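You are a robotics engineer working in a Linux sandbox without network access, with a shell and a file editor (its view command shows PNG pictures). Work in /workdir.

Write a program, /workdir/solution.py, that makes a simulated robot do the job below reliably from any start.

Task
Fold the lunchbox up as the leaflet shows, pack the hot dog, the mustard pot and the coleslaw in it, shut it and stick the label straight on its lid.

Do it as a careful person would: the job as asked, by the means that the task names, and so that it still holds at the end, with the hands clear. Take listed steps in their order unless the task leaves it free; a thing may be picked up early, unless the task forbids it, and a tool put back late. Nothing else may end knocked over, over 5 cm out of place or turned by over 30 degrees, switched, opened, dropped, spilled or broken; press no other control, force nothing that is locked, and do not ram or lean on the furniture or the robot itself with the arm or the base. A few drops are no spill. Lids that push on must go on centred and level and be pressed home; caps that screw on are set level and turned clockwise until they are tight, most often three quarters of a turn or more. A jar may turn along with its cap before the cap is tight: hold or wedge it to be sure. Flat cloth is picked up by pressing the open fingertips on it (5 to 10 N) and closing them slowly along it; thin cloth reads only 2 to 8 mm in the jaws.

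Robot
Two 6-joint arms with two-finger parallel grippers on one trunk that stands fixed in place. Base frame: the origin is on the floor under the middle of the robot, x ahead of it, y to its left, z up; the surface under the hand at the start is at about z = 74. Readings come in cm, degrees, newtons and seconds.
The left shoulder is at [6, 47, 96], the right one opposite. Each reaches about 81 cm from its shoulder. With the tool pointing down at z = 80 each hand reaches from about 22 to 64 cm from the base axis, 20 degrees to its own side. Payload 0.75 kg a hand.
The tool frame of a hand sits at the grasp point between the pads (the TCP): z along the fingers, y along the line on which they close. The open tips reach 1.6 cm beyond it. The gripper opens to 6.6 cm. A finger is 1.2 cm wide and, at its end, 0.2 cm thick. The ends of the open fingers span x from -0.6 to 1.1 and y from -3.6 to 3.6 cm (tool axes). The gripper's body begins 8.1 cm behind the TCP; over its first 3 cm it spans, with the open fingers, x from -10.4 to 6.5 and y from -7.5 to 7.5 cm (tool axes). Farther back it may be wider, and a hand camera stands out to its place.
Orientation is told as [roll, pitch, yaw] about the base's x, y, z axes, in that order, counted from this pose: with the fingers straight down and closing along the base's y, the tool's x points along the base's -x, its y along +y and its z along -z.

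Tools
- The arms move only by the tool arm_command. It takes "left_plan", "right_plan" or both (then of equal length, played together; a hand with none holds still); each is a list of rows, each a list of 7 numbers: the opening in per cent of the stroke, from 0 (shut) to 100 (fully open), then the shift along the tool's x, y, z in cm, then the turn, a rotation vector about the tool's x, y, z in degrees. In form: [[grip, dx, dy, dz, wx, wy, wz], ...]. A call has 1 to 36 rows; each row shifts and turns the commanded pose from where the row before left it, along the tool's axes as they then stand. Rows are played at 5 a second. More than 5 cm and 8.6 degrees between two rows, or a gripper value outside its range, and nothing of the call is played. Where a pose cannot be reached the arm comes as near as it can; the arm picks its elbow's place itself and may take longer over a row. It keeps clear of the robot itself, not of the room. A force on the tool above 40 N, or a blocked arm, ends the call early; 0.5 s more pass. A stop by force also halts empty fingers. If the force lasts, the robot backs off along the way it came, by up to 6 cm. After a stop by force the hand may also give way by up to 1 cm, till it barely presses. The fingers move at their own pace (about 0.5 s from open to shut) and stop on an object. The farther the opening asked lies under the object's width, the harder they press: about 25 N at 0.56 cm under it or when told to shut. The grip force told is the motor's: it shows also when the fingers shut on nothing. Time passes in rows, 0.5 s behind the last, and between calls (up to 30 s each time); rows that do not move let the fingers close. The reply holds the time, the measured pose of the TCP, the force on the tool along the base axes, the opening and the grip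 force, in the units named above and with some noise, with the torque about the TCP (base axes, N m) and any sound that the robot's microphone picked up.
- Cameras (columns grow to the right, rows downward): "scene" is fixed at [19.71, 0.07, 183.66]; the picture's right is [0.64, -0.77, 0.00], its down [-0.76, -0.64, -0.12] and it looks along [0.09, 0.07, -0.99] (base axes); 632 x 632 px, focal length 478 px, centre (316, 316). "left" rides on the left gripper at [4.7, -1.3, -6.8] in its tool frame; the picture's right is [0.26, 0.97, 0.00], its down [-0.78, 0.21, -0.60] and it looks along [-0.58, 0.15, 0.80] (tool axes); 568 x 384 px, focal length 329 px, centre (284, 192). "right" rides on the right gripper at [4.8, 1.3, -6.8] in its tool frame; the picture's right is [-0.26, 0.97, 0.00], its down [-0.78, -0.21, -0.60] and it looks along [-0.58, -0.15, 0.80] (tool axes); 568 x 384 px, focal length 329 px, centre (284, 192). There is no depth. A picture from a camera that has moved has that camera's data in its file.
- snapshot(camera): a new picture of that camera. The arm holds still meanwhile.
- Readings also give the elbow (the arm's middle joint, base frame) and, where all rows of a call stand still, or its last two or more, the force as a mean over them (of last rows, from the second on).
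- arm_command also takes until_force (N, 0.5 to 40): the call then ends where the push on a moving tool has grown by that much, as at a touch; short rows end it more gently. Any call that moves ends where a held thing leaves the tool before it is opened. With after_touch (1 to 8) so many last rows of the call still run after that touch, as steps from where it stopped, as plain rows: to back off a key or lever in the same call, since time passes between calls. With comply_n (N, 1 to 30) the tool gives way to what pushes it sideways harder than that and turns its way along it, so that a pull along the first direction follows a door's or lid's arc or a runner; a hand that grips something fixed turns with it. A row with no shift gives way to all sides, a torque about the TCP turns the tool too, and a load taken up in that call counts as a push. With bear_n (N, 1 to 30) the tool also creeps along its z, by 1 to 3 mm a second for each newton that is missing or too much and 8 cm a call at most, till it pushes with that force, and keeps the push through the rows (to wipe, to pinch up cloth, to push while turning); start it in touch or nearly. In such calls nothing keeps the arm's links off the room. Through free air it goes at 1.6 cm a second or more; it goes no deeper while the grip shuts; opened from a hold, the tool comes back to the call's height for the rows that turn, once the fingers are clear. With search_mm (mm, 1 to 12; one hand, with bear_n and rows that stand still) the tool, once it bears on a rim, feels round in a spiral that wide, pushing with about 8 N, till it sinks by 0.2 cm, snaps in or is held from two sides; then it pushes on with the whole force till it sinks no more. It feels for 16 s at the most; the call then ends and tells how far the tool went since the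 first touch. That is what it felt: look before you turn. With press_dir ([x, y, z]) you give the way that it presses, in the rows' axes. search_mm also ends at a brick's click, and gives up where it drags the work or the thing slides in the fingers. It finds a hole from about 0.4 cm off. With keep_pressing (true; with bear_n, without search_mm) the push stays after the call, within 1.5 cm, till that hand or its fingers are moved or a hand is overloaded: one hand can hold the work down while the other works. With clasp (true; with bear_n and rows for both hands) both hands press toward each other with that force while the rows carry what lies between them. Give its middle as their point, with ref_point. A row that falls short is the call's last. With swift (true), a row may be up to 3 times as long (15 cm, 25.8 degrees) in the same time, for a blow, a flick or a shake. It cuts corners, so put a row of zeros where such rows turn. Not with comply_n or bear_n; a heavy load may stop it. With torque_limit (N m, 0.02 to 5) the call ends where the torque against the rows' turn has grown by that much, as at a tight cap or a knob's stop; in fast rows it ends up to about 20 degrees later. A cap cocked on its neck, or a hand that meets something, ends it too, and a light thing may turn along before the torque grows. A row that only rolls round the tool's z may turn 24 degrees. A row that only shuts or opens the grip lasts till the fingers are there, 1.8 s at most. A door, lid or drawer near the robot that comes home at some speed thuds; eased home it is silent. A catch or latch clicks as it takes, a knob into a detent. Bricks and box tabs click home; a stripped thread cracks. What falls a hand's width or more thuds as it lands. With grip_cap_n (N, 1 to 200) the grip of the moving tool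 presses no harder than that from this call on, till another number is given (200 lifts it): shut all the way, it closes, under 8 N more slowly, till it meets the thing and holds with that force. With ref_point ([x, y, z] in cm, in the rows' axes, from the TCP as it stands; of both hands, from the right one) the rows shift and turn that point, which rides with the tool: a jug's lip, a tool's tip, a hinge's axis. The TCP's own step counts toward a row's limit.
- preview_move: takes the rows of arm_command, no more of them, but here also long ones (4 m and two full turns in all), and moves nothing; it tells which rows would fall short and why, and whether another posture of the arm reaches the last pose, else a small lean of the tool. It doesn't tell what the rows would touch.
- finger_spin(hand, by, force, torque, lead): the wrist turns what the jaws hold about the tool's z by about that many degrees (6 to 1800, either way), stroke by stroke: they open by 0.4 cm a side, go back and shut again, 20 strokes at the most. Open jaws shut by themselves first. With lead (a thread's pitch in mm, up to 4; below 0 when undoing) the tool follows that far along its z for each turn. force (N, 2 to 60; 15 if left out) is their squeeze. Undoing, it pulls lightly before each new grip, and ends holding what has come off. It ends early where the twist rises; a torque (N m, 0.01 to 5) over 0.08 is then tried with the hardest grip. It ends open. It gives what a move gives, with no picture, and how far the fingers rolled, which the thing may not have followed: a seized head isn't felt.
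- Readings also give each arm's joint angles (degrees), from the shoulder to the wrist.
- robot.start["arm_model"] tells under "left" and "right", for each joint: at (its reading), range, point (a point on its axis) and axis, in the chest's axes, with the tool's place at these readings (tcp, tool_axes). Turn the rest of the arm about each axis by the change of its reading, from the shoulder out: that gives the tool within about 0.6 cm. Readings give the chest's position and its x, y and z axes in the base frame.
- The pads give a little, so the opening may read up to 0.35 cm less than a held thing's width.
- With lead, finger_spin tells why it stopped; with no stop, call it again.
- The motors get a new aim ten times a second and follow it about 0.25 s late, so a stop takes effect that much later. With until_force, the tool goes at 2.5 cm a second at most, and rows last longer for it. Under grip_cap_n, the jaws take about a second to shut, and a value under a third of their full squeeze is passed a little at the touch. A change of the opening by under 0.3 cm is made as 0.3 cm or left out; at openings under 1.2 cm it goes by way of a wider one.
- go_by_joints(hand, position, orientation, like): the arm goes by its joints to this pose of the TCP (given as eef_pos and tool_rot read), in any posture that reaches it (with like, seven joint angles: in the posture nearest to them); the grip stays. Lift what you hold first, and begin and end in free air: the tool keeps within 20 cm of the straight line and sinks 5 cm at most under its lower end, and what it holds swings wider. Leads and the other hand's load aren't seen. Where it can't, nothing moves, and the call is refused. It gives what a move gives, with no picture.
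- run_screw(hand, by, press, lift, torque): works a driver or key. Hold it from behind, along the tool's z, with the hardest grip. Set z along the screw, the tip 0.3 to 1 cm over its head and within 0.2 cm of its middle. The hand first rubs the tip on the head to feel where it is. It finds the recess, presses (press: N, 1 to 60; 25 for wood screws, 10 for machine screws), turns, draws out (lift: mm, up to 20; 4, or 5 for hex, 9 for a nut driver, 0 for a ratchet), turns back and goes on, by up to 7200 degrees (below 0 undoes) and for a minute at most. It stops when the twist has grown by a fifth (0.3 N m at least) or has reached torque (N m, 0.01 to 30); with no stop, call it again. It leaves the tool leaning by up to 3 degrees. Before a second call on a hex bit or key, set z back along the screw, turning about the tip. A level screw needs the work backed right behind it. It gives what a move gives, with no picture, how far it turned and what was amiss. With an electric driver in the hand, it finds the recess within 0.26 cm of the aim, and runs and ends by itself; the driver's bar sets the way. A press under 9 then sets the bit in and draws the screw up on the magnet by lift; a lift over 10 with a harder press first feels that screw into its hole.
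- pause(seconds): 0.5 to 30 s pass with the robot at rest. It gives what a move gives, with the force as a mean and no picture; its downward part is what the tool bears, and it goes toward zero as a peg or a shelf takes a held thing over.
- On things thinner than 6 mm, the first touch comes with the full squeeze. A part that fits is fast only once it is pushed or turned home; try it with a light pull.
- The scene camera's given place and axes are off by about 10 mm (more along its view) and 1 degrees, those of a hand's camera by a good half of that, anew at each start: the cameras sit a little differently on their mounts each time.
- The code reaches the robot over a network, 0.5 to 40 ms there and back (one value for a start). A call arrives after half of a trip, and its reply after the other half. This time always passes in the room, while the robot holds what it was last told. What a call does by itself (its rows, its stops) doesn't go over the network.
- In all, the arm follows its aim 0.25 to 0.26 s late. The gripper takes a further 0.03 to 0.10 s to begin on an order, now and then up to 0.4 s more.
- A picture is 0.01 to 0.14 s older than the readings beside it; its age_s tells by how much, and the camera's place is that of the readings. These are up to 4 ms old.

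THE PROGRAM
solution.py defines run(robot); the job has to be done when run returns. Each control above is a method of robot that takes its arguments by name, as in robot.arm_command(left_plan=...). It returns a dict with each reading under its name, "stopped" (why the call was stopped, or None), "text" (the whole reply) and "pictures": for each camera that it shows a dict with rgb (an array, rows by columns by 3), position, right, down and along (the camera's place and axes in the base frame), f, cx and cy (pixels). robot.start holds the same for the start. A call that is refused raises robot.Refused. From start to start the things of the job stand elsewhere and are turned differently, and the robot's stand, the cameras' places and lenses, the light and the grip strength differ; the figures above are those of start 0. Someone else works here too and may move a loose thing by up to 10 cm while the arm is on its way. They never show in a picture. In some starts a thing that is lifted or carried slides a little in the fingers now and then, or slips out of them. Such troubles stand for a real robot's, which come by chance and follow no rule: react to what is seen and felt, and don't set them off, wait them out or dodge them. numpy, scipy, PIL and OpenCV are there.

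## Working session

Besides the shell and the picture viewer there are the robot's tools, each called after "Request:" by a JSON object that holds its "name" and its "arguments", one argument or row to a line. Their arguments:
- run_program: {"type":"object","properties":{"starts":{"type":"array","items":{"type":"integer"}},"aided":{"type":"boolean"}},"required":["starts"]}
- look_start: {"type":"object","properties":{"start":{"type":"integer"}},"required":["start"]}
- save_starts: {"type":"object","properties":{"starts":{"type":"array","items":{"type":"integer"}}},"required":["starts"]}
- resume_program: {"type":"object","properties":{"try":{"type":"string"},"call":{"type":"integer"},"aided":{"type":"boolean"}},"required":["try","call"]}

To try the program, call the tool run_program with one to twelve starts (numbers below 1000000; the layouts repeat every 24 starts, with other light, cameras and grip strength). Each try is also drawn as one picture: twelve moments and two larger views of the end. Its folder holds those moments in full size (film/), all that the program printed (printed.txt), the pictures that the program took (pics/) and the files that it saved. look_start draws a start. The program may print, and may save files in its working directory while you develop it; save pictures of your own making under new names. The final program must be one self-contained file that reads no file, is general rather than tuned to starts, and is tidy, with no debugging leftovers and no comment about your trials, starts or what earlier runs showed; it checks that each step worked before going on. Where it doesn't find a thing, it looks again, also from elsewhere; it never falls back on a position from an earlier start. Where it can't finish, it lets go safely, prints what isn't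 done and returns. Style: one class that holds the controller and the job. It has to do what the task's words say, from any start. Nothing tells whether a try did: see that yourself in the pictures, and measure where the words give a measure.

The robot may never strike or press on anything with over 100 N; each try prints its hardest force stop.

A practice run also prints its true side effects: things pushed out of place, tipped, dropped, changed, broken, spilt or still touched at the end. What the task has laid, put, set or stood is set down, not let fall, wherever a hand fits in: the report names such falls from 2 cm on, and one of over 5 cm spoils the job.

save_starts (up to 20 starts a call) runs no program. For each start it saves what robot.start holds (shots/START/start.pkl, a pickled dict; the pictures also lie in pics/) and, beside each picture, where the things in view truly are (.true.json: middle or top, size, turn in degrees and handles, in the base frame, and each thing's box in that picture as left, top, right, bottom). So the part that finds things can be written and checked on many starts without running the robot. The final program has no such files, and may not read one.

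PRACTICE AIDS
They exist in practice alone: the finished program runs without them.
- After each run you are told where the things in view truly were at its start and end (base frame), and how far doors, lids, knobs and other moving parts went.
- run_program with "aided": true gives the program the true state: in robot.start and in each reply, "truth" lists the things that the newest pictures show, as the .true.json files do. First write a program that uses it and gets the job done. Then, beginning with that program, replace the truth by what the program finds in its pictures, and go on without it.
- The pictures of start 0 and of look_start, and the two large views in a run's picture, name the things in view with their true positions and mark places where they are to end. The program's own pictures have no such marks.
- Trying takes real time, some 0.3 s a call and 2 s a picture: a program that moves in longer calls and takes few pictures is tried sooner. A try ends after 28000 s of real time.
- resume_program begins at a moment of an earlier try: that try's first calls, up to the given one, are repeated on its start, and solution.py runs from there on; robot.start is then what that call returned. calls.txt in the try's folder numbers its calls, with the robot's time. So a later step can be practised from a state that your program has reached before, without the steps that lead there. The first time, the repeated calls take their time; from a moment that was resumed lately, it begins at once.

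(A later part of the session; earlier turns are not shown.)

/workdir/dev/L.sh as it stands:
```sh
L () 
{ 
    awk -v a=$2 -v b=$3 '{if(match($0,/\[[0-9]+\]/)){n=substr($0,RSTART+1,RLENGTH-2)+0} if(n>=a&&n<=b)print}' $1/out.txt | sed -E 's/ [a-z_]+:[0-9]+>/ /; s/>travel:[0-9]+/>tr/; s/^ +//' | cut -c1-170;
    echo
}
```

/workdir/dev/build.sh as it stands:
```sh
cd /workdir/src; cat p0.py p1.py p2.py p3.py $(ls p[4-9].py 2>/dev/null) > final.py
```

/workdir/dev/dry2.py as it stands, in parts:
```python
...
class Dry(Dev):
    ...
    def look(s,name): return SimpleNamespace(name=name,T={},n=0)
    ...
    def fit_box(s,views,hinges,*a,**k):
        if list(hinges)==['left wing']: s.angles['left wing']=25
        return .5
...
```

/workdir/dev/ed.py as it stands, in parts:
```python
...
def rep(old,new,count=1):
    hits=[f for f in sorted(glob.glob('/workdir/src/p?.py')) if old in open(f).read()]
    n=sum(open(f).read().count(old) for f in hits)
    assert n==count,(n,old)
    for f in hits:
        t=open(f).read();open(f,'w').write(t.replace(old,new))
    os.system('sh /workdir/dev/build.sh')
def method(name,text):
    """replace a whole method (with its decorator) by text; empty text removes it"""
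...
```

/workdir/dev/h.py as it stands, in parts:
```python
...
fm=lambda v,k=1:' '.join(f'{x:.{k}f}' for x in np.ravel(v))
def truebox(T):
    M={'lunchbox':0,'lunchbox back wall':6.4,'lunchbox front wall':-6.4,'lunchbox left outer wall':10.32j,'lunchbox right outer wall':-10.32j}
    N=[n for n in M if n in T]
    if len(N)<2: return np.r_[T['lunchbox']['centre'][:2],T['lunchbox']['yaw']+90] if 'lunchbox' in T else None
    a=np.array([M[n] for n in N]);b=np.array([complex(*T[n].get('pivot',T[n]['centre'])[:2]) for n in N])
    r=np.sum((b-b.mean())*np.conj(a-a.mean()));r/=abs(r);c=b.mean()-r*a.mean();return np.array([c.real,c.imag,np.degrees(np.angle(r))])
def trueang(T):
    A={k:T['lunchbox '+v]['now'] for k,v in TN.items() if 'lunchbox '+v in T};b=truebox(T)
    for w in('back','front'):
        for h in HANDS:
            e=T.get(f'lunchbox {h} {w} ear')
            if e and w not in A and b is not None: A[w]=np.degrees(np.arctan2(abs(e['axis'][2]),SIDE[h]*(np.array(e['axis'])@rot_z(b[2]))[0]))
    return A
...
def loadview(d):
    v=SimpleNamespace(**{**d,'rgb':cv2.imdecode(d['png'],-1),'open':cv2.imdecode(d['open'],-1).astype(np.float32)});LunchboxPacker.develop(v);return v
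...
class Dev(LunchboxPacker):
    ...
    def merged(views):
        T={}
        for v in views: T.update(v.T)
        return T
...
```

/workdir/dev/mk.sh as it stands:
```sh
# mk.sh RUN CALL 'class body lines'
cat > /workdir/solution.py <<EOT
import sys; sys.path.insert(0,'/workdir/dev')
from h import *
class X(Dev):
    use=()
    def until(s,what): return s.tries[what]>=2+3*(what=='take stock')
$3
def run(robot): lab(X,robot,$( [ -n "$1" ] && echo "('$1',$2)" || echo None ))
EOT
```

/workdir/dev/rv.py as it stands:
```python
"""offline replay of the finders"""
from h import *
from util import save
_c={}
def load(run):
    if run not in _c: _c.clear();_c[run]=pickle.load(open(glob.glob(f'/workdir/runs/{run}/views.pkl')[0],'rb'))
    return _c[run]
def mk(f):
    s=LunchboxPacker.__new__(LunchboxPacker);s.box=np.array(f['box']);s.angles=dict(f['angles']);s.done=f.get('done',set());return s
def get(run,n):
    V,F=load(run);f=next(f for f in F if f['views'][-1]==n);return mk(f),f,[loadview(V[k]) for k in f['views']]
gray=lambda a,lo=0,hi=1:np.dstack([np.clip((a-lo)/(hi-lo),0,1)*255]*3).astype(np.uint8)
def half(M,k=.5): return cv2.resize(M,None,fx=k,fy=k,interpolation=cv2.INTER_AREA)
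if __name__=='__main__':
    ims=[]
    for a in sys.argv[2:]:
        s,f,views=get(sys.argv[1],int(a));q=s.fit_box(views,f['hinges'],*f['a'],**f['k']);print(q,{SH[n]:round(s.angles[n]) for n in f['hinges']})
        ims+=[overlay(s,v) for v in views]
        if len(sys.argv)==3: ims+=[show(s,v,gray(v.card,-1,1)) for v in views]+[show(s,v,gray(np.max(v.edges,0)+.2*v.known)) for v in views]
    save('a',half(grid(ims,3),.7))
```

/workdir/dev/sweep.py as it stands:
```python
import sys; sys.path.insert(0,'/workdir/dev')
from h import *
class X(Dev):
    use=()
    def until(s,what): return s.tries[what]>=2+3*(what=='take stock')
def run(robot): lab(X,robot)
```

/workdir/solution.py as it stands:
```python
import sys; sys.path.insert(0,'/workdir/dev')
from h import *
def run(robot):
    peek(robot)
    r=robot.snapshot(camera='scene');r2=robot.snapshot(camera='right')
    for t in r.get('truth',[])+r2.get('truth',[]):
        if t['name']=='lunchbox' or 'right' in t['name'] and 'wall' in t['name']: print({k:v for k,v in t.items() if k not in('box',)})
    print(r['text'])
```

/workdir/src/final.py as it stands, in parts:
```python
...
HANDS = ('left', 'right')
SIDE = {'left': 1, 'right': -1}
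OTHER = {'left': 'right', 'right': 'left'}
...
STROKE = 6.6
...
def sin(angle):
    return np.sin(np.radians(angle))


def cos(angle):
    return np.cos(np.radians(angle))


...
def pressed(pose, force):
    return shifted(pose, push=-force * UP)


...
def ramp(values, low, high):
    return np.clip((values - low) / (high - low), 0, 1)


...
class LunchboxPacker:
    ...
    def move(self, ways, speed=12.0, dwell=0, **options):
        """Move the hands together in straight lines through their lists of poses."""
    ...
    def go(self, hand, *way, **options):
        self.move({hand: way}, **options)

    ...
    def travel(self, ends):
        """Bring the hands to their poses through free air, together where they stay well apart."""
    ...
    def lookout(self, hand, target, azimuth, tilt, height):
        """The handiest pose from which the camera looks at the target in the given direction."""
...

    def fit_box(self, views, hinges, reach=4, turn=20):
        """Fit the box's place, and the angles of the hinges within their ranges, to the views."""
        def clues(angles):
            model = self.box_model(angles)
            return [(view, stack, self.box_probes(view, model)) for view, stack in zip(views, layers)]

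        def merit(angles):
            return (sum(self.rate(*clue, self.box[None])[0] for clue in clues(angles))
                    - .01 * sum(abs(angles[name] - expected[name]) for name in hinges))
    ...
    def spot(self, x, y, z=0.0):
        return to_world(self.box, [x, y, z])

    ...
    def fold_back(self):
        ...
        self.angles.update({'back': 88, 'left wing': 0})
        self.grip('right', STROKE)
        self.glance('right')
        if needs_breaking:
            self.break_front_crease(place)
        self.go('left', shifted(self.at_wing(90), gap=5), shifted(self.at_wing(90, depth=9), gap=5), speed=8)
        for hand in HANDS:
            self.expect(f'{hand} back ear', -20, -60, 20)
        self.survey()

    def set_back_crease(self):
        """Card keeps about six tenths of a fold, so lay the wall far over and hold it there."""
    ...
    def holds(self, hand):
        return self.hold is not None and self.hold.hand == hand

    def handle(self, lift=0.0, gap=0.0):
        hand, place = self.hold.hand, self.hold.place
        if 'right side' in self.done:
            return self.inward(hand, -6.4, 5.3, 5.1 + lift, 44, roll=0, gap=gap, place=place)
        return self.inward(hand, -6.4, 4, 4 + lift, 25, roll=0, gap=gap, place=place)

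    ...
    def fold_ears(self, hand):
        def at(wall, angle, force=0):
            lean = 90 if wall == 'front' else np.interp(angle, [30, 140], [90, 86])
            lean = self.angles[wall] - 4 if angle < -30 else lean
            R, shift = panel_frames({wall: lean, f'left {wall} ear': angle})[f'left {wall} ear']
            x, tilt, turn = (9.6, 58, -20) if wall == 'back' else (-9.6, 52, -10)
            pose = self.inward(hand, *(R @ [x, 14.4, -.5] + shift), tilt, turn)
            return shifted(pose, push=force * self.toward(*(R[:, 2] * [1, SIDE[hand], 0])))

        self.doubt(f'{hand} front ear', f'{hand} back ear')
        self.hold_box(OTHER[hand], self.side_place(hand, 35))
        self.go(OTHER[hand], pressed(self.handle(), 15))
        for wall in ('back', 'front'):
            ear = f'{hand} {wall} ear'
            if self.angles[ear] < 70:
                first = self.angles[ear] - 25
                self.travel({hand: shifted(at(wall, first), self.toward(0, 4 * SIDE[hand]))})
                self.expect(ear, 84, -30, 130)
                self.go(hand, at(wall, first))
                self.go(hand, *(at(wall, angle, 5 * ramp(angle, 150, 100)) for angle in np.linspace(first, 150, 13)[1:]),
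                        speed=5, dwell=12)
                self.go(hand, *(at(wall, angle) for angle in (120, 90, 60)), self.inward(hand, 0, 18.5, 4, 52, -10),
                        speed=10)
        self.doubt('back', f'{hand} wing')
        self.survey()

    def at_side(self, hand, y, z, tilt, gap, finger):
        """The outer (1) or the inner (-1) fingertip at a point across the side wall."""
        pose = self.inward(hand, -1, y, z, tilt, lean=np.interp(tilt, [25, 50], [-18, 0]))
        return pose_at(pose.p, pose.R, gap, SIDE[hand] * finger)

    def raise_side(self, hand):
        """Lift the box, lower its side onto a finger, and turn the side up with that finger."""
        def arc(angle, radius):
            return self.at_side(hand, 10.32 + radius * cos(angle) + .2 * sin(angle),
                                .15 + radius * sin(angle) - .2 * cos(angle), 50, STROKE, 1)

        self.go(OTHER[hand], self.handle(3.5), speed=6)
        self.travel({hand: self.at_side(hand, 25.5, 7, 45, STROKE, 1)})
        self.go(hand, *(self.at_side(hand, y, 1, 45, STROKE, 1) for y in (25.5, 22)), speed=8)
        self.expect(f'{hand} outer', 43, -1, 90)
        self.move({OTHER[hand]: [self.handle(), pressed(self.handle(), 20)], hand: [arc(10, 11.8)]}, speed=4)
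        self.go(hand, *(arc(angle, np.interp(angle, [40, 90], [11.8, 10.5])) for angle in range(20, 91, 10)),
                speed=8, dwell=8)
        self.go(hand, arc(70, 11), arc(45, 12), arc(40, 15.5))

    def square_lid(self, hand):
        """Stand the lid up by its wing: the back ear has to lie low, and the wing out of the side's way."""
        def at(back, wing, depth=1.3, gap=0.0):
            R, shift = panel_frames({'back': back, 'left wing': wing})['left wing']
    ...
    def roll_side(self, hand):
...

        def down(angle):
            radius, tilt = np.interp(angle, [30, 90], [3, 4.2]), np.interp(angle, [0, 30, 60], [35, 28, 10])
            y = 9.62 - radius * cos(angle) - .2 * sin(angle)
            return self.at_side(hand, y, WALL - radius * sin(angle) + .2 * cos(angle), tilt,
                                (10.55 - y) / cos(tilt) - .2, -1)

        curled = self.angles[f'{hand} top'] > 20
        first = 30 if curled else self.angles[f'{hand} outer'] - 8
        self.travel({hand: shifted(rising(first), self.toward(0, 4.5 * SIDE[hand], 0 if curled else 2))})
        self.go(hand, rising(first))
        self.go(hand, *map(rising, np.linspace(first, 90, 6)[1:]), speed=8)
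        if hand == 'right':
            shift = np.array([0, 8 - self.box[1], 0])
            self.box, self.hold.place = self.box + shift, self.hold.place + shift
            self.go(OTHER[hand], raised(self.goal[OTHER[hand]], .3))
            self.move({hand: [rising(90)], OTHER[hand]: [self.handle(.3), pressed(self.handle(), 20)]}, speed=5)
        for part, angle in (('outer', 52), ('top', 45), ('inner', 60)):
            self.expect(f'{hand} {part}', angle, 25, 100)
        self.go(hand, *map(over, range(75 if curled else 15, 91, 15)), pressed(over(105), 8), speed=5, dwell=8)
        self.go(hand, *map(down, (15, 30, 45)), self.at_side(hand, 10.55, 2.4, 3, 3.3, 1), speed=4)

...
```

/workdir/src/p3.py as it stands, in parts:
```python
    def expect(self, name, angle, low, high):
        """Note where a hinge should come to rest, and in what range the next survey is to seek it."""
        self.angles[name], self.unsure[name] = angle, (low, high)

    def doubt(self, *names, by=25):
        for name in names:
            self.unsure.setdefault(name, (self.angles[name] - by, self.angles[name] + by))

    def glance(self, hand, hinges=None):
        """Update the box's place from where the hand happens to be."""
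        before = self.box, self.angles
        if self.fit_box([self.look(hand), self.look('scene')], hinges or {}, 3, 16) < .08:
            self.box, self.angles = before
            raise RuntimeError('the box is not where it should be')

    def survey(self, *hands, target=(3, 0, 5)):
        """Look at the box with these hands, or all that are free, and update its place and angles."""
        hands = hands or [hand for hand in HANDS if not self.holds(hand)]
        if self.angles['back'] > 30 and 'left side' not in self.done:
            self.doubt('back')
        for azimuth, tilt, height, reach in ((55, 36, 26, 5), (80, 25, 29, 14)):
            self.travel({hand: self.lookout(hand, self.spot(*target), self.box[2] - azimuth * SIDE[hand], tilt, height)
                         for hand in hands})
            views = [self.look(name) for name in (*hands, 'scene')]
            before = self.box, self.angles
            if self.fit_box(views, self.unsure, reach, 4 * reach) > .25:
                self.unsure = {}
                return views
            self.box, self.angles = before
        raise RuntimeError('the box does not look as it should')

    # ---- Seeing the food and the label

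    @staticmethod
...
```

View /workdir/v/a.png

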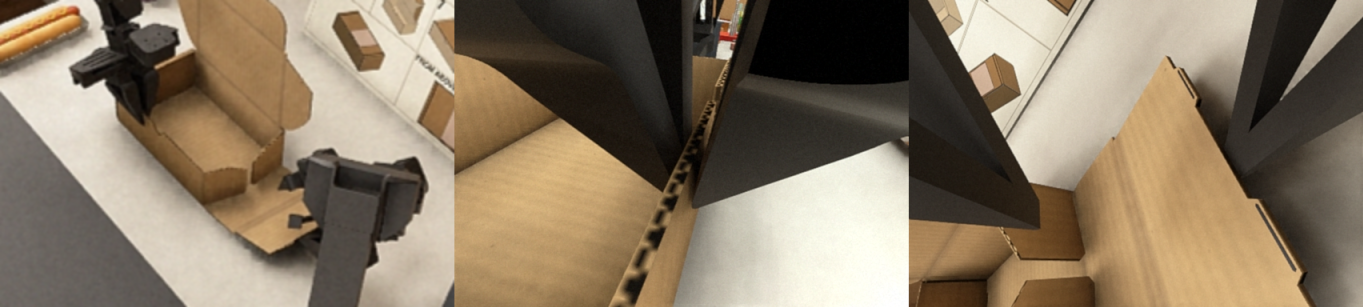

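```bash
cd /workdir/dev; cat eb.py; cat st.py; cat ed.py; ls ../runs | grep -E '^1(1|2)' | tr '\n' ' '
```

```text
"""eb.py runs: refit the boxes from the true angles of the other hinges; errors and quality"""
from rv import *
from multiprocessing import Pool
from collections import defaultdict
def one(run):
    V,F=load(run);out=[];known={}
    for f in F:
        if f['kind']!='box': continue
        views=[loadview(V[k]) for k in f['views']];T=Dev.merged(views);A=trueang(T)
        if not f['hinges'] or not T: continue
        s=mk(f)
        s.angles.update({k:v for k,v in A.items() if k not in f['hinges']})
        if 'lid' in f['hinges'] and abs(A.get('lid',0))<4 and 'lid' not in f['what'] and 'flap' not in f['what']: s.angles['lid']=0
        q=s.fit_box(views,f['hinges'],*f['a'],**f['k'])
        out.append((run,f['views'][-1],f['what'],q,{k:(A[k],s.angles[k]-A[k]) for k in f['hinges'] if k in A},s.box-truebox(T)-f['shift']))
    return out
if __name__=='__main__':
    runs=[d.split('/')[-2] for d in sorted(sum((glob.glob(f'/workdir/runs/{p}*/views.pkl') for p in sys.argv[1:]),[]))]
    R=sum(Pool(2).map(one,runs,1),[]);E=defaultdict(list)
    for r in R:
        for k,(a,e) in r[4].items(): E[SH[k].lstrip('lr')].append((e,a,r[0][-4:].strip('tar')+':'+str(r[1])))
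    print('q',np.percentile([r[3] for r in R],[0,5,25,50,100]).round(2),'pos',np.abs([r[5] for r in R]).max(0).round(1),np.std([r[5] for r in R],0).round(2),len(R))
    for k,v in E.items():
        e=np.array([x[0] for x in v]);print(k,len(e),f'{e.mean():+.1f}±{e.std():.1f}',' '.join(f'{w}={a:.0f}({x:+.0f})' for x,a,w in sorted(v,key=lambda x:-abs(x[0]))[:4] if abs(x)>7))
from h import *
def state(run,n):
    s=Dev.__new__(Dev);s.__dict__.update(pickle.loads(pickle.load(open(f'/workdir/runs/{run}/states.pkl','rb'))[n]));return s
import glob,os
def rep(old,new,count=1):
    hits=[f for f in sorted(glob.glob('/workdir/src/p?.py')) if old in open(f).read()]
    n=sum(open(f).read().count(old) for f in hits)
    assert n==count,(n,old)
    for f in hits:
        t=open(f).read();open(f,'w').write(t.replace(old,new))
    os.system('sh /workdir/dev/build.sh')
def method(name,text):
    """replace a whole method (with its decorator) by text; empty text removes it"""
    import re
    for f in sorted(glob.glob('/workdir/src/p?.py')):
        t=open(f).read();m=re.search(r'^(    @staticmethod\n)?    def '+name+r'\(.*?\n(?=^    (def |@|# ----)|^\S|\Z)',t,re.S|re.M)
        if m:
            tail='\n'*(len(m.group(0))-len(m.group(0).rstrip('\n')))
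            open(f,'w').write(t[:m.start()]+(text.strip('\n')+tail if text else '')+t[m.end():]);os.system('sh /workdir/dev/build.sh');return
    raise KeyError(name)
110_start10 111_start18 112_start0 112_start12 112_start15 112_start20 112_start3 112_start9 113_start20 114_start20 115_start18 116_start18 117_start18 118_start12 118_start15 118_start18 118_start2 119_start15 120_start15 121_start15 122_start1 122_start11 122_start13 122_start14 122_start17 122_start20 122_start22 122_start4 123_start40 123_start43 124_start43 125_start43 126_start43 
```

```bash
cd /workdir/dev; cat rv.py; cat > ew.py <<'EOF'
"""ew.py runs: wide refit from the true state with one or two hinges spoiled"""
from rv import *
from multiprocessing import Pool
def one(run):
    V,F=load(run);out=[];rng=np.random.default_rng(len(run)+int(run.split('start')[1]))
    for f in F:
        if f['kind']!='box' or len(f['views'])<3: continue
        views=[loadview(V[k]) for k in f['views']];T=Dev.merged(views);A=trueang(T)
        s=mk(f);s.done=set(f['done']);s.fit_box(views,f['hinges'],*f['a'],**f['k'])
        s.angles.update(A)
        if s.angles['left outer']>85: s.done.add('left side')
        if s.angles['right outer']>85: s.done.add('right side')
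        H=s.loose_hinges();ref=dict(s.angles)
        bad=rng.choice(list(H));s.angles[bad]=float(np.clip(s.angles[bad]+rng.choice([-60,60]),*H[bad]))
        t=time.time();q=s.fit_box(views,H,5,20)
        out.append((run,f['views'][-1],f['what'],q,bad,{k:(ref[k],s.angles[k]-ref[k]) for k in H if abs(s.angles[k]-ref[k])>12},s.box-truebox(T)-f['shift'],time.time()-t))
    return out
if __name__=='__main__':
    runs=[d.split('/')[-2] for d in sorted(sum((glob.glob(f'/workdir/runs/{p}/views.pkl') for p in sys.argv[1:]),[]))]
    for r in sum(Pool(2).map(one,runs,1),[]):
        print(r[0][4:],r[1],r[2][:18],f'q{r[3]:.2f}',SH[r[4]],'|',' '.join(f'{SH[k]}={a:.0f}({e:+.0f})' for k,(a,e) in r[5].items()),fm(r[6]) if abs(r[6]).max()>1.5 else '',f'{r[7]:.0f}s')
EOF
python3 - <<'EOF'
from ed import *
rep('''    def glance(self, hand, hinges=None):''','''    def loose_hinges(self):
        """Every hinge that is not locked, with its whole range."""
        ranges = {}
        for name, panel in PANELS.items():
            hand, _, part = name.partition(' ')
            locked = f'{hand} side' in self.done if part else 'left side' in self.done
            if panel.parent and (not locked or (part or name) in ('lid', 'flap', 'wing')):
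                ranges[name] = (-45 if name.endswith(('ear', 'wing', 'lid', 'flap')) else -1, 120)
        return ranges

    def glance(self, hand, hinges=None):''')
EOF
python3 ew.py 122_start1 122_start4
```

```text
"""offline replay of the finders"""
from h import *
from util import save
_c={}
def load(run):
    if run not in _c: _c.clear();_c[run]=pickle.load(open(glob.glob(f'/workdir/runs/{run}/views.pkl')[0],'rb'))
    return _c[run]
def mk(f):
    s=LunchboxPacker.__new__(LunchboxPacker);s.box=np.array(f['box']);s.angles=dict(f['angles']);s.done=f.get('done',set());return s
def get(run,n):
    V,F=load(run);f=next(f for f in F if f['views'][-1]==n);return mk(f),f,[loadview(V[k]) for k in f['views']]
gray=lambda a,lo=0,hi=1:np.dstack([np.clip((a-lo)/(hi-lo),0,1)*255]*3).astype(np.uint8)
def half(M,k=.5): return cv2.resize(M,None,fx=k,fy=k,interpolation=cv2.INTER_AREA)
if __name__=='__main__':
    ims=[]
    for a in sys.argv[2:]:
        s,f,views=get(sys.argv[1],int(a));q=s.fit_box(views,f['hinges'],*f['a'],**f['k']);print(q,{SH[n]:round(s.angles[n]) for n in f['hinges']})
        ims+=[overlay(s,v) for v in views]
        if len(sys.argv)==3: ims+=[show(s,v,gray(v.card,-1,1)) for v in views]+[show(s,v,gray(np.max(v.edges,0)+.2*v.known)) for v in views]
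    save('a',half(grid(ims,3),.7))
start1 71 take stock q0.31 Lid | B=0(+18) Lid=0(-25)  5s
start1 92 make room q0.41 rO |   4s
start1 108 make room q0.40 lW |   4s
start1 155 raise the back wal q0.37 rBE |   4s
start1 168 raise the front wa q0.41 lT |   5s
start1 200 take stock q0.40 lO |   5s
start1 225 fold the left ears q0.38 lI |   5s
start1 280 lock the right sid q0.39 rBE |   3s
start1 324 pack the hot dog q0.39 rW |   2s
start1 358 pack the coleslaw q0.42 rW |   2s
start1 381 pack the mustard p q0.44 rW |   2s
start1 426 fold the left wing q0.39 Lid | rW=93(-26)  2s
start1 459 shut the lid q0.41 T |   2s
start1 473 shut the lid q0.46 rW |   2s
start1 501 press the label on q0.44 rW | lW=91(-14) rW=93(-16)  2s
start1 510 press the label on q0.46 T | rW=93(+14)  2s
start4 53 take stock q0.31 Lid |   4s
start4 81 make room q0.34 rFE |   4s
start4 97 make room q0.34 B |   5s
start4 144 raise the back wal q0.35 lBE |   4s
start4 157 raise the front wa q0.37 lBE |   5s
start4 182 fold the left ears q0.34 Lid |   5s
start4 235 lock the right sid q0.36 Lid |   3s
start4 275 pack the hot dog q0.03 Lid | T=0(-14) lW=-3(+52) rW=-0(-34) 0.6 0.5 -11.0 2s
start4 309 pack the coleslaw q0.38 rW |   2s
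start4 332 pack the mustard p q0.38 rW |   2s
start4 373 fold the left wing q0.39 rW |   2s
start4 406 shut the lid q0.40 rW |   2s
start4 423 shut the lid q0.40 Lid |   2s
start4 451 press the label on q0.44 lW | lW=91(+13)  2s
start4 460 press the label on q0.42 rW | lW=91(+14) rW=92(-14)  2s
```

```bash
cd /workdir/dev; sed -e 's/rng.choice(\[-60,60\])/0/' -e "s/^        print(r\[0\]/        if r[5] or r[3]<.28: print(r[0]/" ew.py > ew0.py; time python3 ew0.py 122_start1? 122_start2?
```

```text
start11 501 press the label on q0.49 Lid | rW=92(+14)  2s
start13 555 press the label on q0.51 lW | rW=92(+14)  2s
start14 60 make room q0.36 lI | F=0(+82)  4s
start14 76 make room q0.37 Lid | F=0(+38)  4s
start14 407 shut the lid q0.43 Lid | lW=94(-16)  2s
start14 444 press the label on q0.46 rW | rW=92(-14)  2s
start17 443 shut the lid q0.42 rW | Lid=88(+14) T=92(-20)  2s
start17 471 press the label on q0.43 T | lW=92(-16)  2s
start17 480 press the label on q0.44 rW | rW=93(-16)  2s
start20 60 make room q0.34 lI | F=0(+52)  4s
start20 76 make room q0.37 rI | F=0(+18)  4s
start20 444 press the label on q0.46 Lid | rW=93(-16)  2s
start22 79 make room q0.42 rI | F=0(+88)  4s
start22 463 press the label on q0.48 rW | lW=92(-16) rW=92(+14)  2s
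real	2m55.762s
user	5m29.184s
sys	0m1.995s
```

```bash
cd /workdir/dev; python3 - <<'EOF'
from ed import *
method('loose_hinges','''
    def loose_hinges(self):
        """The hinges that can have been moved unawares, each with its whole range."""
        if 'laid out' not in self.done or 'shut' in self.done:
            return {}
        hinges = {} if 'left side' in self.done else {'front': (-1, 120), 'back': (-1, 120)}
        hinges.update(lid=(-45, 95), flap=(-45, 120))
        for hand in HANDS:
            hinges[f'{hand} wing'] = (-45, 120)
            if self.angles[f'{hand} outer'] < 75:
                hinges.update({f'{hand} {wall} ear': (-60, 120) for wall in ('front', 'back')})
                hinges.update({f'{hand} {part}': (-1, 100) for part in ('outer', 'top', 'inner')})
        return hinges

    def recognise(self, views, hinges, reach, least=.25):
        """Take over the place and the angles that fit the views best, if they fit well enough."""
        before = self.box, self.angles
        if self.fit_box(views, hinges, reach, max(16, 4 * reach)) > least:
            return True
        self.box, self.angles = before
        return False
''')
method('glance','''
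    def glance(self, hand, hinges=None):
        """Update the box's place from where the hand happens to be."""
        if not self.recognise([self.look(hand), self.look('scene')], hinges or {}, 3, .08):
            raise RuntimeError('the box is not where it should be')
''')
method('survey','''
    def survey(self, *hands, target=(3, 0, 5)):
        """Look at the box with these hands, or all that are free, and update its place and angles."""
        hands, views = hands or [hand for hand in HANDS if not self.holds(hand)], []
        if self.angles['back'] > 30 and 'left side' not in self.done:
            self.doubt('back')
        for azimuth, tilt, height, reach in ((55, 36, 26, 5), (80, 25, 29, 14)):
            self.travel({hand: self.lookout(hand, self.spot(*target), self.box[2] - azimuth * SIDE[hand], tilt, height)
                         for hand in hands})
            views += [self.look(name) for name in (*hands, 'scene')]
            if self.recognise(views[-1 - len(hands):], self.unsure, reach):
                break
        else:
            if not self.recognise(views, {**self.unsure, **self.loose_hinges()}, 5, .2):
                raise RuntimeError('the box does not look as it should')
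        self.unsure = {}
        return views
''')
rep('''            self.survey()

    def attempt''','''            self.unsure.update(self.loose_hinges())
            self.survey()

    def attempt''')
method('raise_side','''
    def raise_side(self, hand):
        """Lift the box, lower its side onto a finger, and turn the side up with that finger."""
        def arc(angle, radius=10.6):
            return self.at_side(hand, 10.32 + radius * cos(angle) + .2 * sin(angle),
                                .15 + radius * sin(angle) - .2 * cos(angle), 50, STROKE, 1)

        self.go(OTHER[hand], self.handle(3.8), speed=6)
        self.travel({hand: self.at_side(hand, 26, 7, 45, STROKE, 1)})
        self.go(hand, self.at_side(hand, 26, 1, 45, STROKE, 1), self.at_side(hand, 21, 1, 48, STROKE, 1), speed=8)
        self.expect(f'{hand} outer', 43, -1, 90)
        self.move({OTHER[hand]: [self.handle(), pressed(self.handle(), 20)], hand: [arc(10)]}, speed=4)
        self.go(hand, *map(arc, range(20, 91, 10)), speed=8, dwell=8)
        self.go(hand, arc(70, 11), arc(45, 12), arc(40, 15.5))
        self.survey()
        if self.angles[f'{hand} outer'] < 25:
            raise RuntimeError('the side did not come up')
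''')
rep("first = 30 if curled else self.angles[f'{hand} outer'] - 8","first = 30 if curled else min(35, self.angles[f'{hand} outer'] - 8)")
rep("self.expect(f'{hand} {part}', angle, 25, 100)","self.expect(f'{hand} {part}', angle, -1, 100)")
rep("def fit_box(self, views, hinges, reach=4, turn=20):","def fit_box(self, views, hinges, reach, turn):")
EOF
cd ../runs; . ../dev/L.sh; L 122_start1 168 182; cat ../dev/dry.sh; grep -n "clear\|room" ../dev/dry2.py | head
```

```text
* fit[168] q0.39 true(39.8 7.7 -10.4) err(-0.0 0.1 0.0) F=87 lFE=-12 rFE=-12
## [168] 309s fold the right ears
[169] 316.5 hold_box:1358>tr L(-6.5 4.0 8.9) e(2 -0 -1) F(-7 6 2) g5.08
[170] 317.9 hold_box:1359 L(-6.3 3.9 4.0) e(1 -1 -0) F(-6 6 4) g5.08
[171] 319.4 hold_box:1360>pinch:1046>grip:491 L(-6.0 3.8 3.9) e(4 -2 -1) F(-0 1 4) g0.19
[172] 321.4 hold_box:1362>shift_box:1372 L(-6.6 3.9 4.0) e(-2 -1 -0) F(-1 1 9) g0.19
[173] 322.3 hold_box:1363>survey:933>tr R(-6.0 -12.6 26.3) e(-0 1 3) F(-7 -8 1) g6.59
* fit[175] q0.39 true(37.6 10.0 -0.5) err(0.3 0.0 0.2) B=86 rFE=-12
[176] 324.1 fold_ears:1399 L(-6.5 3.9 3.9) e(-2 -1 -1) F(0 3 24) g0.19
[177] 332.3 travel:596 R(8.5 -20.7 12.8) e(1 0 1) F(-9 -6 3) g1.49
[178] 333.6 travel:596 R(10.3 -16.6 2.9) e(-0 0 -1) F(-7 -7 5) g0.00
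[179] 334.5 fold_ears:1406 R(10.7 -12.9 3.1) e(4 -3 1) F(-7 -8 5) g0.00
[180] 342.3 fold_ears:1407 R(7.3 -8.9 3.5) e(33 -24 -1) F(2 -26 7) g0.00
[181] 344.9 fold_ears:1409 R(0.1 -18.3 4.1) e(1 2 1) F(6 6 -7) g0.00
[182] 346.7 travel:596 R(-9.6 -16.9 3.2) e(2 1 1) F(-4 -6 5) g0.00

cd /workdir/dev; export OMP_NUM_THREADS=1 OPENBLAS_NUM_THREADS=1; python3 dry2.py "$@" | sed 's/## end//; s/ real [0-9]*s//' | awk '/^[0-9]+  \[/{printf "%s;",$0;next}{print}'
49:                if st[-1]=='travel': note((h[0],'card'),s.clearance(H[h],card),.5) if 2<i<n-2 else 0
```

```bash
cd /workdir; sh dev/mk.sh 122_start1 168 "    watch=('fold_ears',);cams=('right','scene');shown=2;every=3
    def see(s,tag,cams=None):
        if s.D.n<178: return
        super().see(tag,cams)
        if len(s.D.shots)>=12: raise Stop"
```

```text
(no output)
```

Request:
{"name": "resume_program", "arguments": {
  "try": "122_start1",
  "call": 168,
  "aided": true
}}

```text
start 1: the program ran to its end; ended at 346 s after 28 calls; force stops 0; side effects: lunch box front is still touched; lunch box right dust is still touched; picture: runs/127_start1/film.png
truly, at the start (base frame, cm): lunchbox middle [29.9, 11.1, 74.2], turned -93.0 degrees; hot dog middle [36.6, 40.5, 76.0], turned -104.0 degrees; lunchbox inside top [30.3, 11.1, 74.3], turned -93.0 degrees; mustard pot middle [57.1, 27.6, 75.3], turned -62.0 degrees; coleslaw middle [48.3, 41.3, 75.7], turned -180.0 degrees; label middle [41.7, -33.7, 81.5], turned -79.0 degrees; lunchbox right outer wall middle [29.2, -2.3, 74.2], turned to 0.0 degrees (shut 90.0, open 0.0); lunchbox right wall top middle [29.0, -5.8, 74.2], turned to 0.0 degrees (shut 90.0, open 0.0); lunchbox right front ear middle [19.8, -1.2, 74.2],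 turned to -0.0 degrees (shut 90.0, open 0.0); lunchbox right inner wall middle [28.8, -9.3, 74.2], turned to 0.0 degrees (shut 90.0, open 0.0); lunchbox right back ear middle [38.7, -2.2, 74.1], turned to 0.0 degrees (shut 90.0, open 0.0); lunchbox front wall middle [20.4, 11.6, 74.2], turned to 0.0 degrees (shut 90.0, open 0.0); lunchbox back wall middle [39.5, 10.6, 74.1], turned to 0.0 degrees (shut 90.0, open 0.0); lunchbox left inner wall middle [31.0, 31.5, 74.2], turned to -0.0 degrees (shut 90.0, open 0.0); lunchbox left wall top middle [30.8, 28.1, 74.2], turned to -0.0 degrees (shut 90.0, open 0.0); lunchbox left outer wall middle [30.7, 24.6, 74.2], turned to 0.0 degrees (shut 90.0, open 0.0)
truly, at the end (base frame, cm): lunchbox middle [36.7, 8.7, 74.6], turned -98.0 degrees; hot dog middle [34.7, 45.9, 75.8], turned 179.0 degrees; mustard pot middle [58.5, 45.5, 75.3], turned -65.0 degrees; coleslaw middle [48.7, 45.6, 75.7], turned -180.0 degrees; label middle [41.7, -33.7, 81.5], turned -79.0 degrees; lunchbox right back ear middle [39.4, -4.1, 77.9], turned to 34.9 degrees (shut 90.0, open 0.0); lunchbox front wall middle [30.6, 9.5, 77.3], turned to 98.4 degrees (shut 90.0, open 0.0); lunchbox right outer wall middle [34.9, -4.7, 74.7], turned to 0.1 degrees (shut 90.0, open 0.0); lunchbox right wall top middle [34.5, -8.1, 74.7], turned to 0.3 degrees (shut 90.0, open 0.0); lunchbox left front ear middle [31.7, 22.3, 77.2], turned to -11.7 degrees (shut 90.0, open 0.0); lunchbox right lid wing middle [39.4, -3.3, 87.6], turned to 4.5 degrees (shut 90.0, open 0.0); lunchbox right inner wall middle [34.0, -11.5, 74.7], turned to -0.0 degrees (shut 90.0, open 0.0); lunchbox left outer wall middle [38.5, 22.1, 74.7], turned to 2.1 degrees (shut 90.0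, open 0.0); lunchbox back wall middle [42.6, 7.9, 78.3], turned to 93.4 degrees (shut 90.0, open 0.0); lunchbox right front ear middle [28.3, -3.1, 77.2], turned to -11.7 degrees (shut 90.0, open 0.0); lunchbox lid middle [41.1, 8.1, 87.5], turned to 2.0 degrees (shut 90.0, open 0.0)
truly, parts that move: lunchbox right outer wall turns from 90 (shut) to 0 (open) degrees: 0 at the start, -0.3 to 3.2 on the way, 0.1 at the end; lunchbox right wall top turns from 90 (shut) to 0 (open) degrees: 0 at the start, 0 to 0.4 on the way, 0.3 at the end; lunchbox right front ear turns from 90 (shut) to 0 (open) degrees: -0 at the start, -27.5 to 1.7 on the way, -11.7 at the end; lunchbox right inner wall turns from 90 (shut) to 0 (open) degrees: 0 at the start, 0 to 0 on the way, -0 at the end; lunchbox right back ear turns from 90 (shut) to 0 (open) degrees: 0 at the start, -44.4 to 40.9 on the way, 34.9 at the end; lunchbox front wall turns from 90 (shut) to 0 (open) degrees: 0 at the start, 0 to 147.8 on the way, 98.4 at the end; lunchbox back wall turns from 90 (shut) to 0 (open) degrees: 0 at the start, 0 to 152 on the way, 93.4 at the end; lunchbox left inner wall turns from 90 (shut) to 0 (open) degrees: -0 at the start, -0 to -0 on the way, -0 at the end
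```

```bash
cd /workdir/runs; tail -n 22 127_start1/out.txt
```

```text
  [169] 315.5 fold_ears:1418>hold_box:1378>travel:596 L(-6.4 3.9 8.9) e(3 -1 -1) F(-7 6 2) g5.08
  [170] 316.8 fold_ears:1418>hold_box:1379 L(-6.3 3.9 3.9) e(1 -1 -1) F(-6 6 4) g5.08
  [171] 318.4 fold_ears:1418>hold_box:1380>pinch:1066>grip:491 L(-6.2 3.8 3.9) e(2 -2 -1) F(-5 4 4) g0.19
  [172] 320.3 fold_ears:1418>hold_box:1382>shift_box:1392 L(-6.5 3.9 3.9) e(-1 -1 -1) F(1 -1 6) g0.19
  [173] 321.3 fold_ears:1418>hold_box:1383>survey:952>travel:596 R(-5.9 -12.6 26.3) e(1 0 3) F(-6 -7 0) g6.59
* fit[175] q0.38 true(37.8 10.0 -0.2) err(0.2 0.1 -0.1) B=86 rFE=-12
  [176] 323.1 fold_ears:1419 L(-6.6 3.8 3.9) e(-1 -1 -1) F(1 1 20) g0.19
  [177] 331.5 fold_ears:1424>travel:596 R(8.5 -20.7 12.8) e(1 0 0) F(-9 -5 4) g1.49
  [178] 332.9 fold_ears:1424>travel:596 R(10.3 -16.6 2.9) e(0 0 -1) F(-7 -6 5) g0.00
  [179] 333.8 fold_ears:1426 R(10.8 -13.0 3.1) e(5 -4 1) F(-7 -11 8) g0.00
% 1426.0 -0.2 -0.1 0.0 rBE=-23
  [182] 335.7 fold_ears:1427 R(6.1 -14.0 3.3) e(-6 4 -1) F(9 6 -9) g0.00
% 1427.0 -0.2 -0.1 0.0 B=91 rFE=-12 rBE=18
  [185] 337.6 fold_ears:1427 R(4.2 -13.4 4.1) e(9 -3 7) F(14 -1 -7) g0.00
% 1427.3 -0.5 -0.2 -1.0 F=97 B=94 rBE=29
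  [188] 339.5 fold_ears:1427 R(5.0 -11.1 4.4) e(29 -14 8) F(2 -23 8) g0.00
% 1427.6 -0.9 -0.4 -2.7 F=102 lO=3
  [191] 343.8 fold_ears:1427 R(7.3 -8.8 3.4) e(33 -23 -1) F(1 -25 6) g0.00
% 1427.9 -0.2 0.5 2.1 F=97 rBE=41 rW=15
  [194] 345.7 fold_ears:1429 R(3.2 -12.3 4.0) e(3 3 5) F(6 6 -6) g0.00
% 1429.0 -1.8 -0.9 -7.1 rBE=35 rW=4
## end [196] 346s real 57s
```

View /workdir/v/see.png

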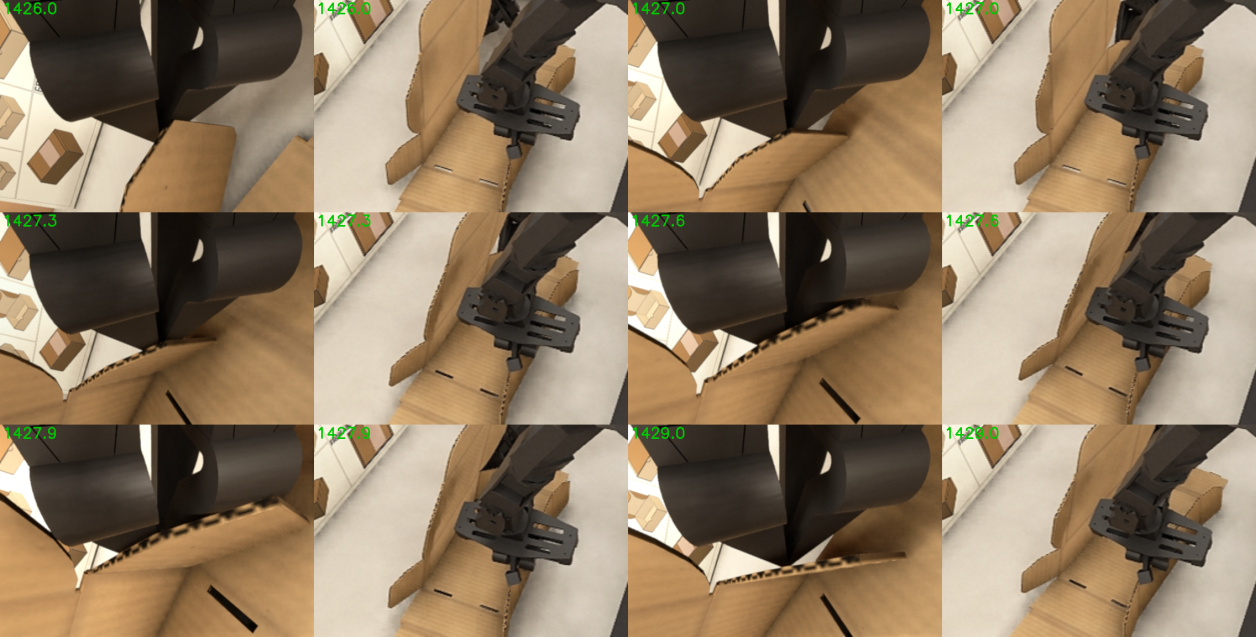

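```bash
cd /workdir/dev; python3 - <<'EOF'
from ed import *
rep("x, tilt, turn = (9.6, 58, -20) if wall == 'back' else (-9.6, 52, -10)","x, tilt, turn = (8.7, 55, -20) if wall == 'back' else (-9.6, 52, -10)")
rep('''                self.go(hand, *(at(wall, angle, 5 * ramp(angle, 150, 100)) for angle in np.linspace(first, 150, 13)[1:]),
                        speed=5, dwell=12)''','''                self.go(hand, *(at(wall, angle, np.interp(angle, [0, 30, 80, 150], [5, force, force, 0]))
                                for angle in np.linspace(first, 150, 13)[1:]), speed=5, dwell=12)''')
rep("        for wall in ('back', 'front'):\n            ear =","        for wall, force in (('back', 9), ('front', 6)):\n            ear =")
EOF
cd ..; sh dev/mk.sh 122_start1 168 "    watch=('fold_ears',);cams=('right','scene');shown=1;every=2
    def see(s,tag,cams=None):
        if s.D.n<178: return
        super().see(tag,cams)
        if len(s.D.shots)>=9: raise Stop"
```

```text
(no output)
```

Request:
{"name": "resume_program", "arguments": {
  "try": "122_start1",
  "call": 168,
  "aided": true
}}

```text
start 1: the program ran to its end; ended at 349 s after 38 calls; force stops 0; side effects: lunch box front is still touched; picture: runs/128_start1/film.png
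truly, at the start (base frame, cm): lunchbox middle [29.9, 11.1, 74.2], turned -93.0 degrees; hot dog middle [36.6, 40.5, 76.0], turned -104.0 degrees; lunchbox inside top [30.3, 11.1, 74.3], turned -93.0 degrees; mustard pot middle [57.1, 27.6, 75.3], turned -62.0 degrees; coleslaw middle [48.3, 41.3, 75.7], turned -180.0 degrees; label middle [41.7, -33.7, 81.5], turned -79.0 degrees; lunchbox right outer wall middle [29.2, -2.3, 74.2], turned to 0.0 degrees (shut 90.0, open 0.0); lunchbox right wall top middle [29.0, -5.8, 74.2], turned to 0.0 degrees (shut 90.0, open 0.0); lunchbox right front ear middle [19.8, -1.2, 74.2], turned to -0.0 degrees (shut 90.0, open 0.0); lunchbox right inner wall middle [28.8, -9.3, 74.2], turned to 0.0 degrees (shut 90.0, open 0.0); lunchbox right back ear middle [38.7, -2.2, 74.1], turned to 0.0 degrees (shut 90.0, open 0.0); lunchbox front wall middle [20.4, 11.6, 74.2], turned to 0.0 degrees (shut 90.0, open 0.0); lunchbox back wall middle [39.5, 10.6, 74.1], turned to 0.0 degrees (shut 90.0, open 0.0); lunchbox left inner wall middle [31.0, 31.5, 74.2], turned to -0.0 degrees (shut 90.0, open 0.0); lunchbox left wall top middle [30.8, 28.1, 74.2], turned to -0.0 degrees (shut 90.0, open 0.0); lunchbox left outer wall middle [30.7, 24.6, 74.2], turned to 0.0 degrees (shut 90.0, open 0.0)
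truly, at the end (base frame, cm): lunchbox middle [38.3, 9.5, 74.2], turned -91.0 degrees; hot dog middle [34.7, 45.9, 75.8], turned 179.0 degrees; lunchbox inside top [38.7, 9.5, 74.3], turned -91.0 degrees; mustard pot middle [58.5, 45.5, 75.3], turned -65.0 degrees; coleslaw middle [48.7, 45.6, 75.7], turned -180.0 degrees; label middle [41.7, -33.7, 81.5], turned -79.0 degrees; lunchbox right inner wall middle [38.1, -10.9, 74.2], turned to -0.0 degrees (shut 90.0, open 0.0); lunchbox front wall middle [31.9, 9.6, 77.3], turned to 89.9 degrees (shut 90.0, open 0.0); lunchbox right wall top middle [38.1, -7.5, 74.2], turned to 0.3 degrees (shut 90.0, open 0.0); lunchbox right outer wall middle [38.2, -4.0, 74.2], turned to 0.0 degrees (shut 90.0, open 0.0); lunchbox left front ear middle [31.5, 22.4, 77.2], turned to -11.7 degrees (shut 90.0, open 0.0); lunchbox right front ear middle [31.2, -3.2, 77.2], turned to -11.7 degrees (shut 90.0, open 0.0); lunchbox right back ear middle [42.3, -0.9, 77.6], turned to 83.9 degrees (shut 90.0, open 0.0); lunchbox left outer wall middle [38.5, 23.0, 74.2], turned to 0.2 degrees (shut 90.0, open 0.0); lunchbox right lid wing middle [46.7, -2.2, 86.7], turned to 0.2 degrees (shut 90.0, open 0.0); lunchbox back wall middle [45.3, 9.4, 77.3], turned to 79.8 degrees (shut 90.0, open 0.0)
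truly, parts that move: lunchbox right outer wall turns from 90 (shut) to 0 (open) degrees: 0 at the start, 0 to 0.2 on the way, 0 at the end; lunchbox right wall top turns from 90 (shut) to 0 (open) degrees: 0 at the start, 0 to 0.4 on the way, 0.3 at the end; lunchbox right front ear turns from 90 (shut) to 0 (open) degrees: -0 at the start, -11.7 to -0 on the way, -11.7 at the end; lunchbox right inner wall turns from 90 (shut) to 0 (open) degrees: 0 at the start, 0 to 0 on the way, -0 at the end; lunchbox right back ear turns from 90 (shut) to 0 (open) degrees: 0 at the start, -22.6 to 150.8 on the way, 83.9 at the end; lunchbox front wall turns from 90 (shut) to 0 (open) degrees: 0 at the start, 0 to 90.3 on the way, 89.9 at the end; lunchbox back wall turns from 90 (shut) to 0 (open) degrees: 0 at the start, 0 to 93 on the way, 79.8 at the end; lunchbox left inner wall turns from 90 (shut) to 0 (open) degrees: -0 at the start, -0 to -0 on the way, -0 at the end
```

```bash
cd /workdir/runs; tail -n 20 128_start1/out.txt
```

```text
  [179] 333.2 fold_ears:1424>travel:596 R(10.3 -16.4 2.2) e(-0 0 1) F(-7 -7 7) g0.00
  [180] 334.1 fold_ears:1426 R(10.7 -12.7 2.2) e(4 -3 1) F(-7 -9 7) g0.00
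% 1426.0 -0.2 0.0 0.1 rBE=-18
  [183] 335.6 fold_ears:1427 R(7.6 -14.0 2.3) e(-6 1 -2) F(10 7 -8) g0.00
% 1427.0 -0.2 0.0 0.1 rBE=8
  [186] 337.1 fold_ears:1427 R(4.8 -13.8 2.3) e(-8 6 -1) F(9 7 -9) g0.00
% 1427.2 -0.2 0.0 0.1 B=93 rBE=30
  [189] 338.6 fold_ears:1427 R(2.3 -12.3 2.7) e(-11 10 3) F(8 5 -9) g0.00
% 1427.4 -0.2 0.0 0.1 rBE=66
  [192] 340.1 fold_ears:1427 R(1.8 -10.0 3.3) e(-4 11 7) F(-6 -9 6) g0.00
% 1427.6 -0.2 0.0 0.1 B=90 rBE=93
  [195] 341.6 fold_ears:1427 R(2.3 -8.0 3.2) e(-0 4 5) F(-7 -9 6) g0.00
% 1427.8 -0.2 0.0 0.1 rBE=118
  [198] 345.5 fold_ears:1427 R(4.0 -6.2 2.7) e(0 2 1) F(-7 -8 6) g0.00
% 1427.10 -0.2 0.0 0.1 B=80 rBE=151
  [201] 347.0 fold_ears:1429 R(2.1 -10.3 2.6) e(1 2 -0) F(6 9 -8) g0.00
% 1429.0 -0.2 0.0 0.1 rBE=89
  [204] 348.9 fold_ears:1429 R(0.1 -18.4 4.0) e(1 1 -0) F(7 6 -9) g0.00
% 1429.2 -0.2 0.0 0.1 rBE=84
## end [206] 349s real 70s
```

```bash
cd /workdir/dev; python3 - <<'EOF'
from ed import *
rep("(('back', 9), ('front', 6))","(('back', 7.5), ('front', 5))")
EOF
cp sweep.py ../solution.py
```

```text
(no output)
```

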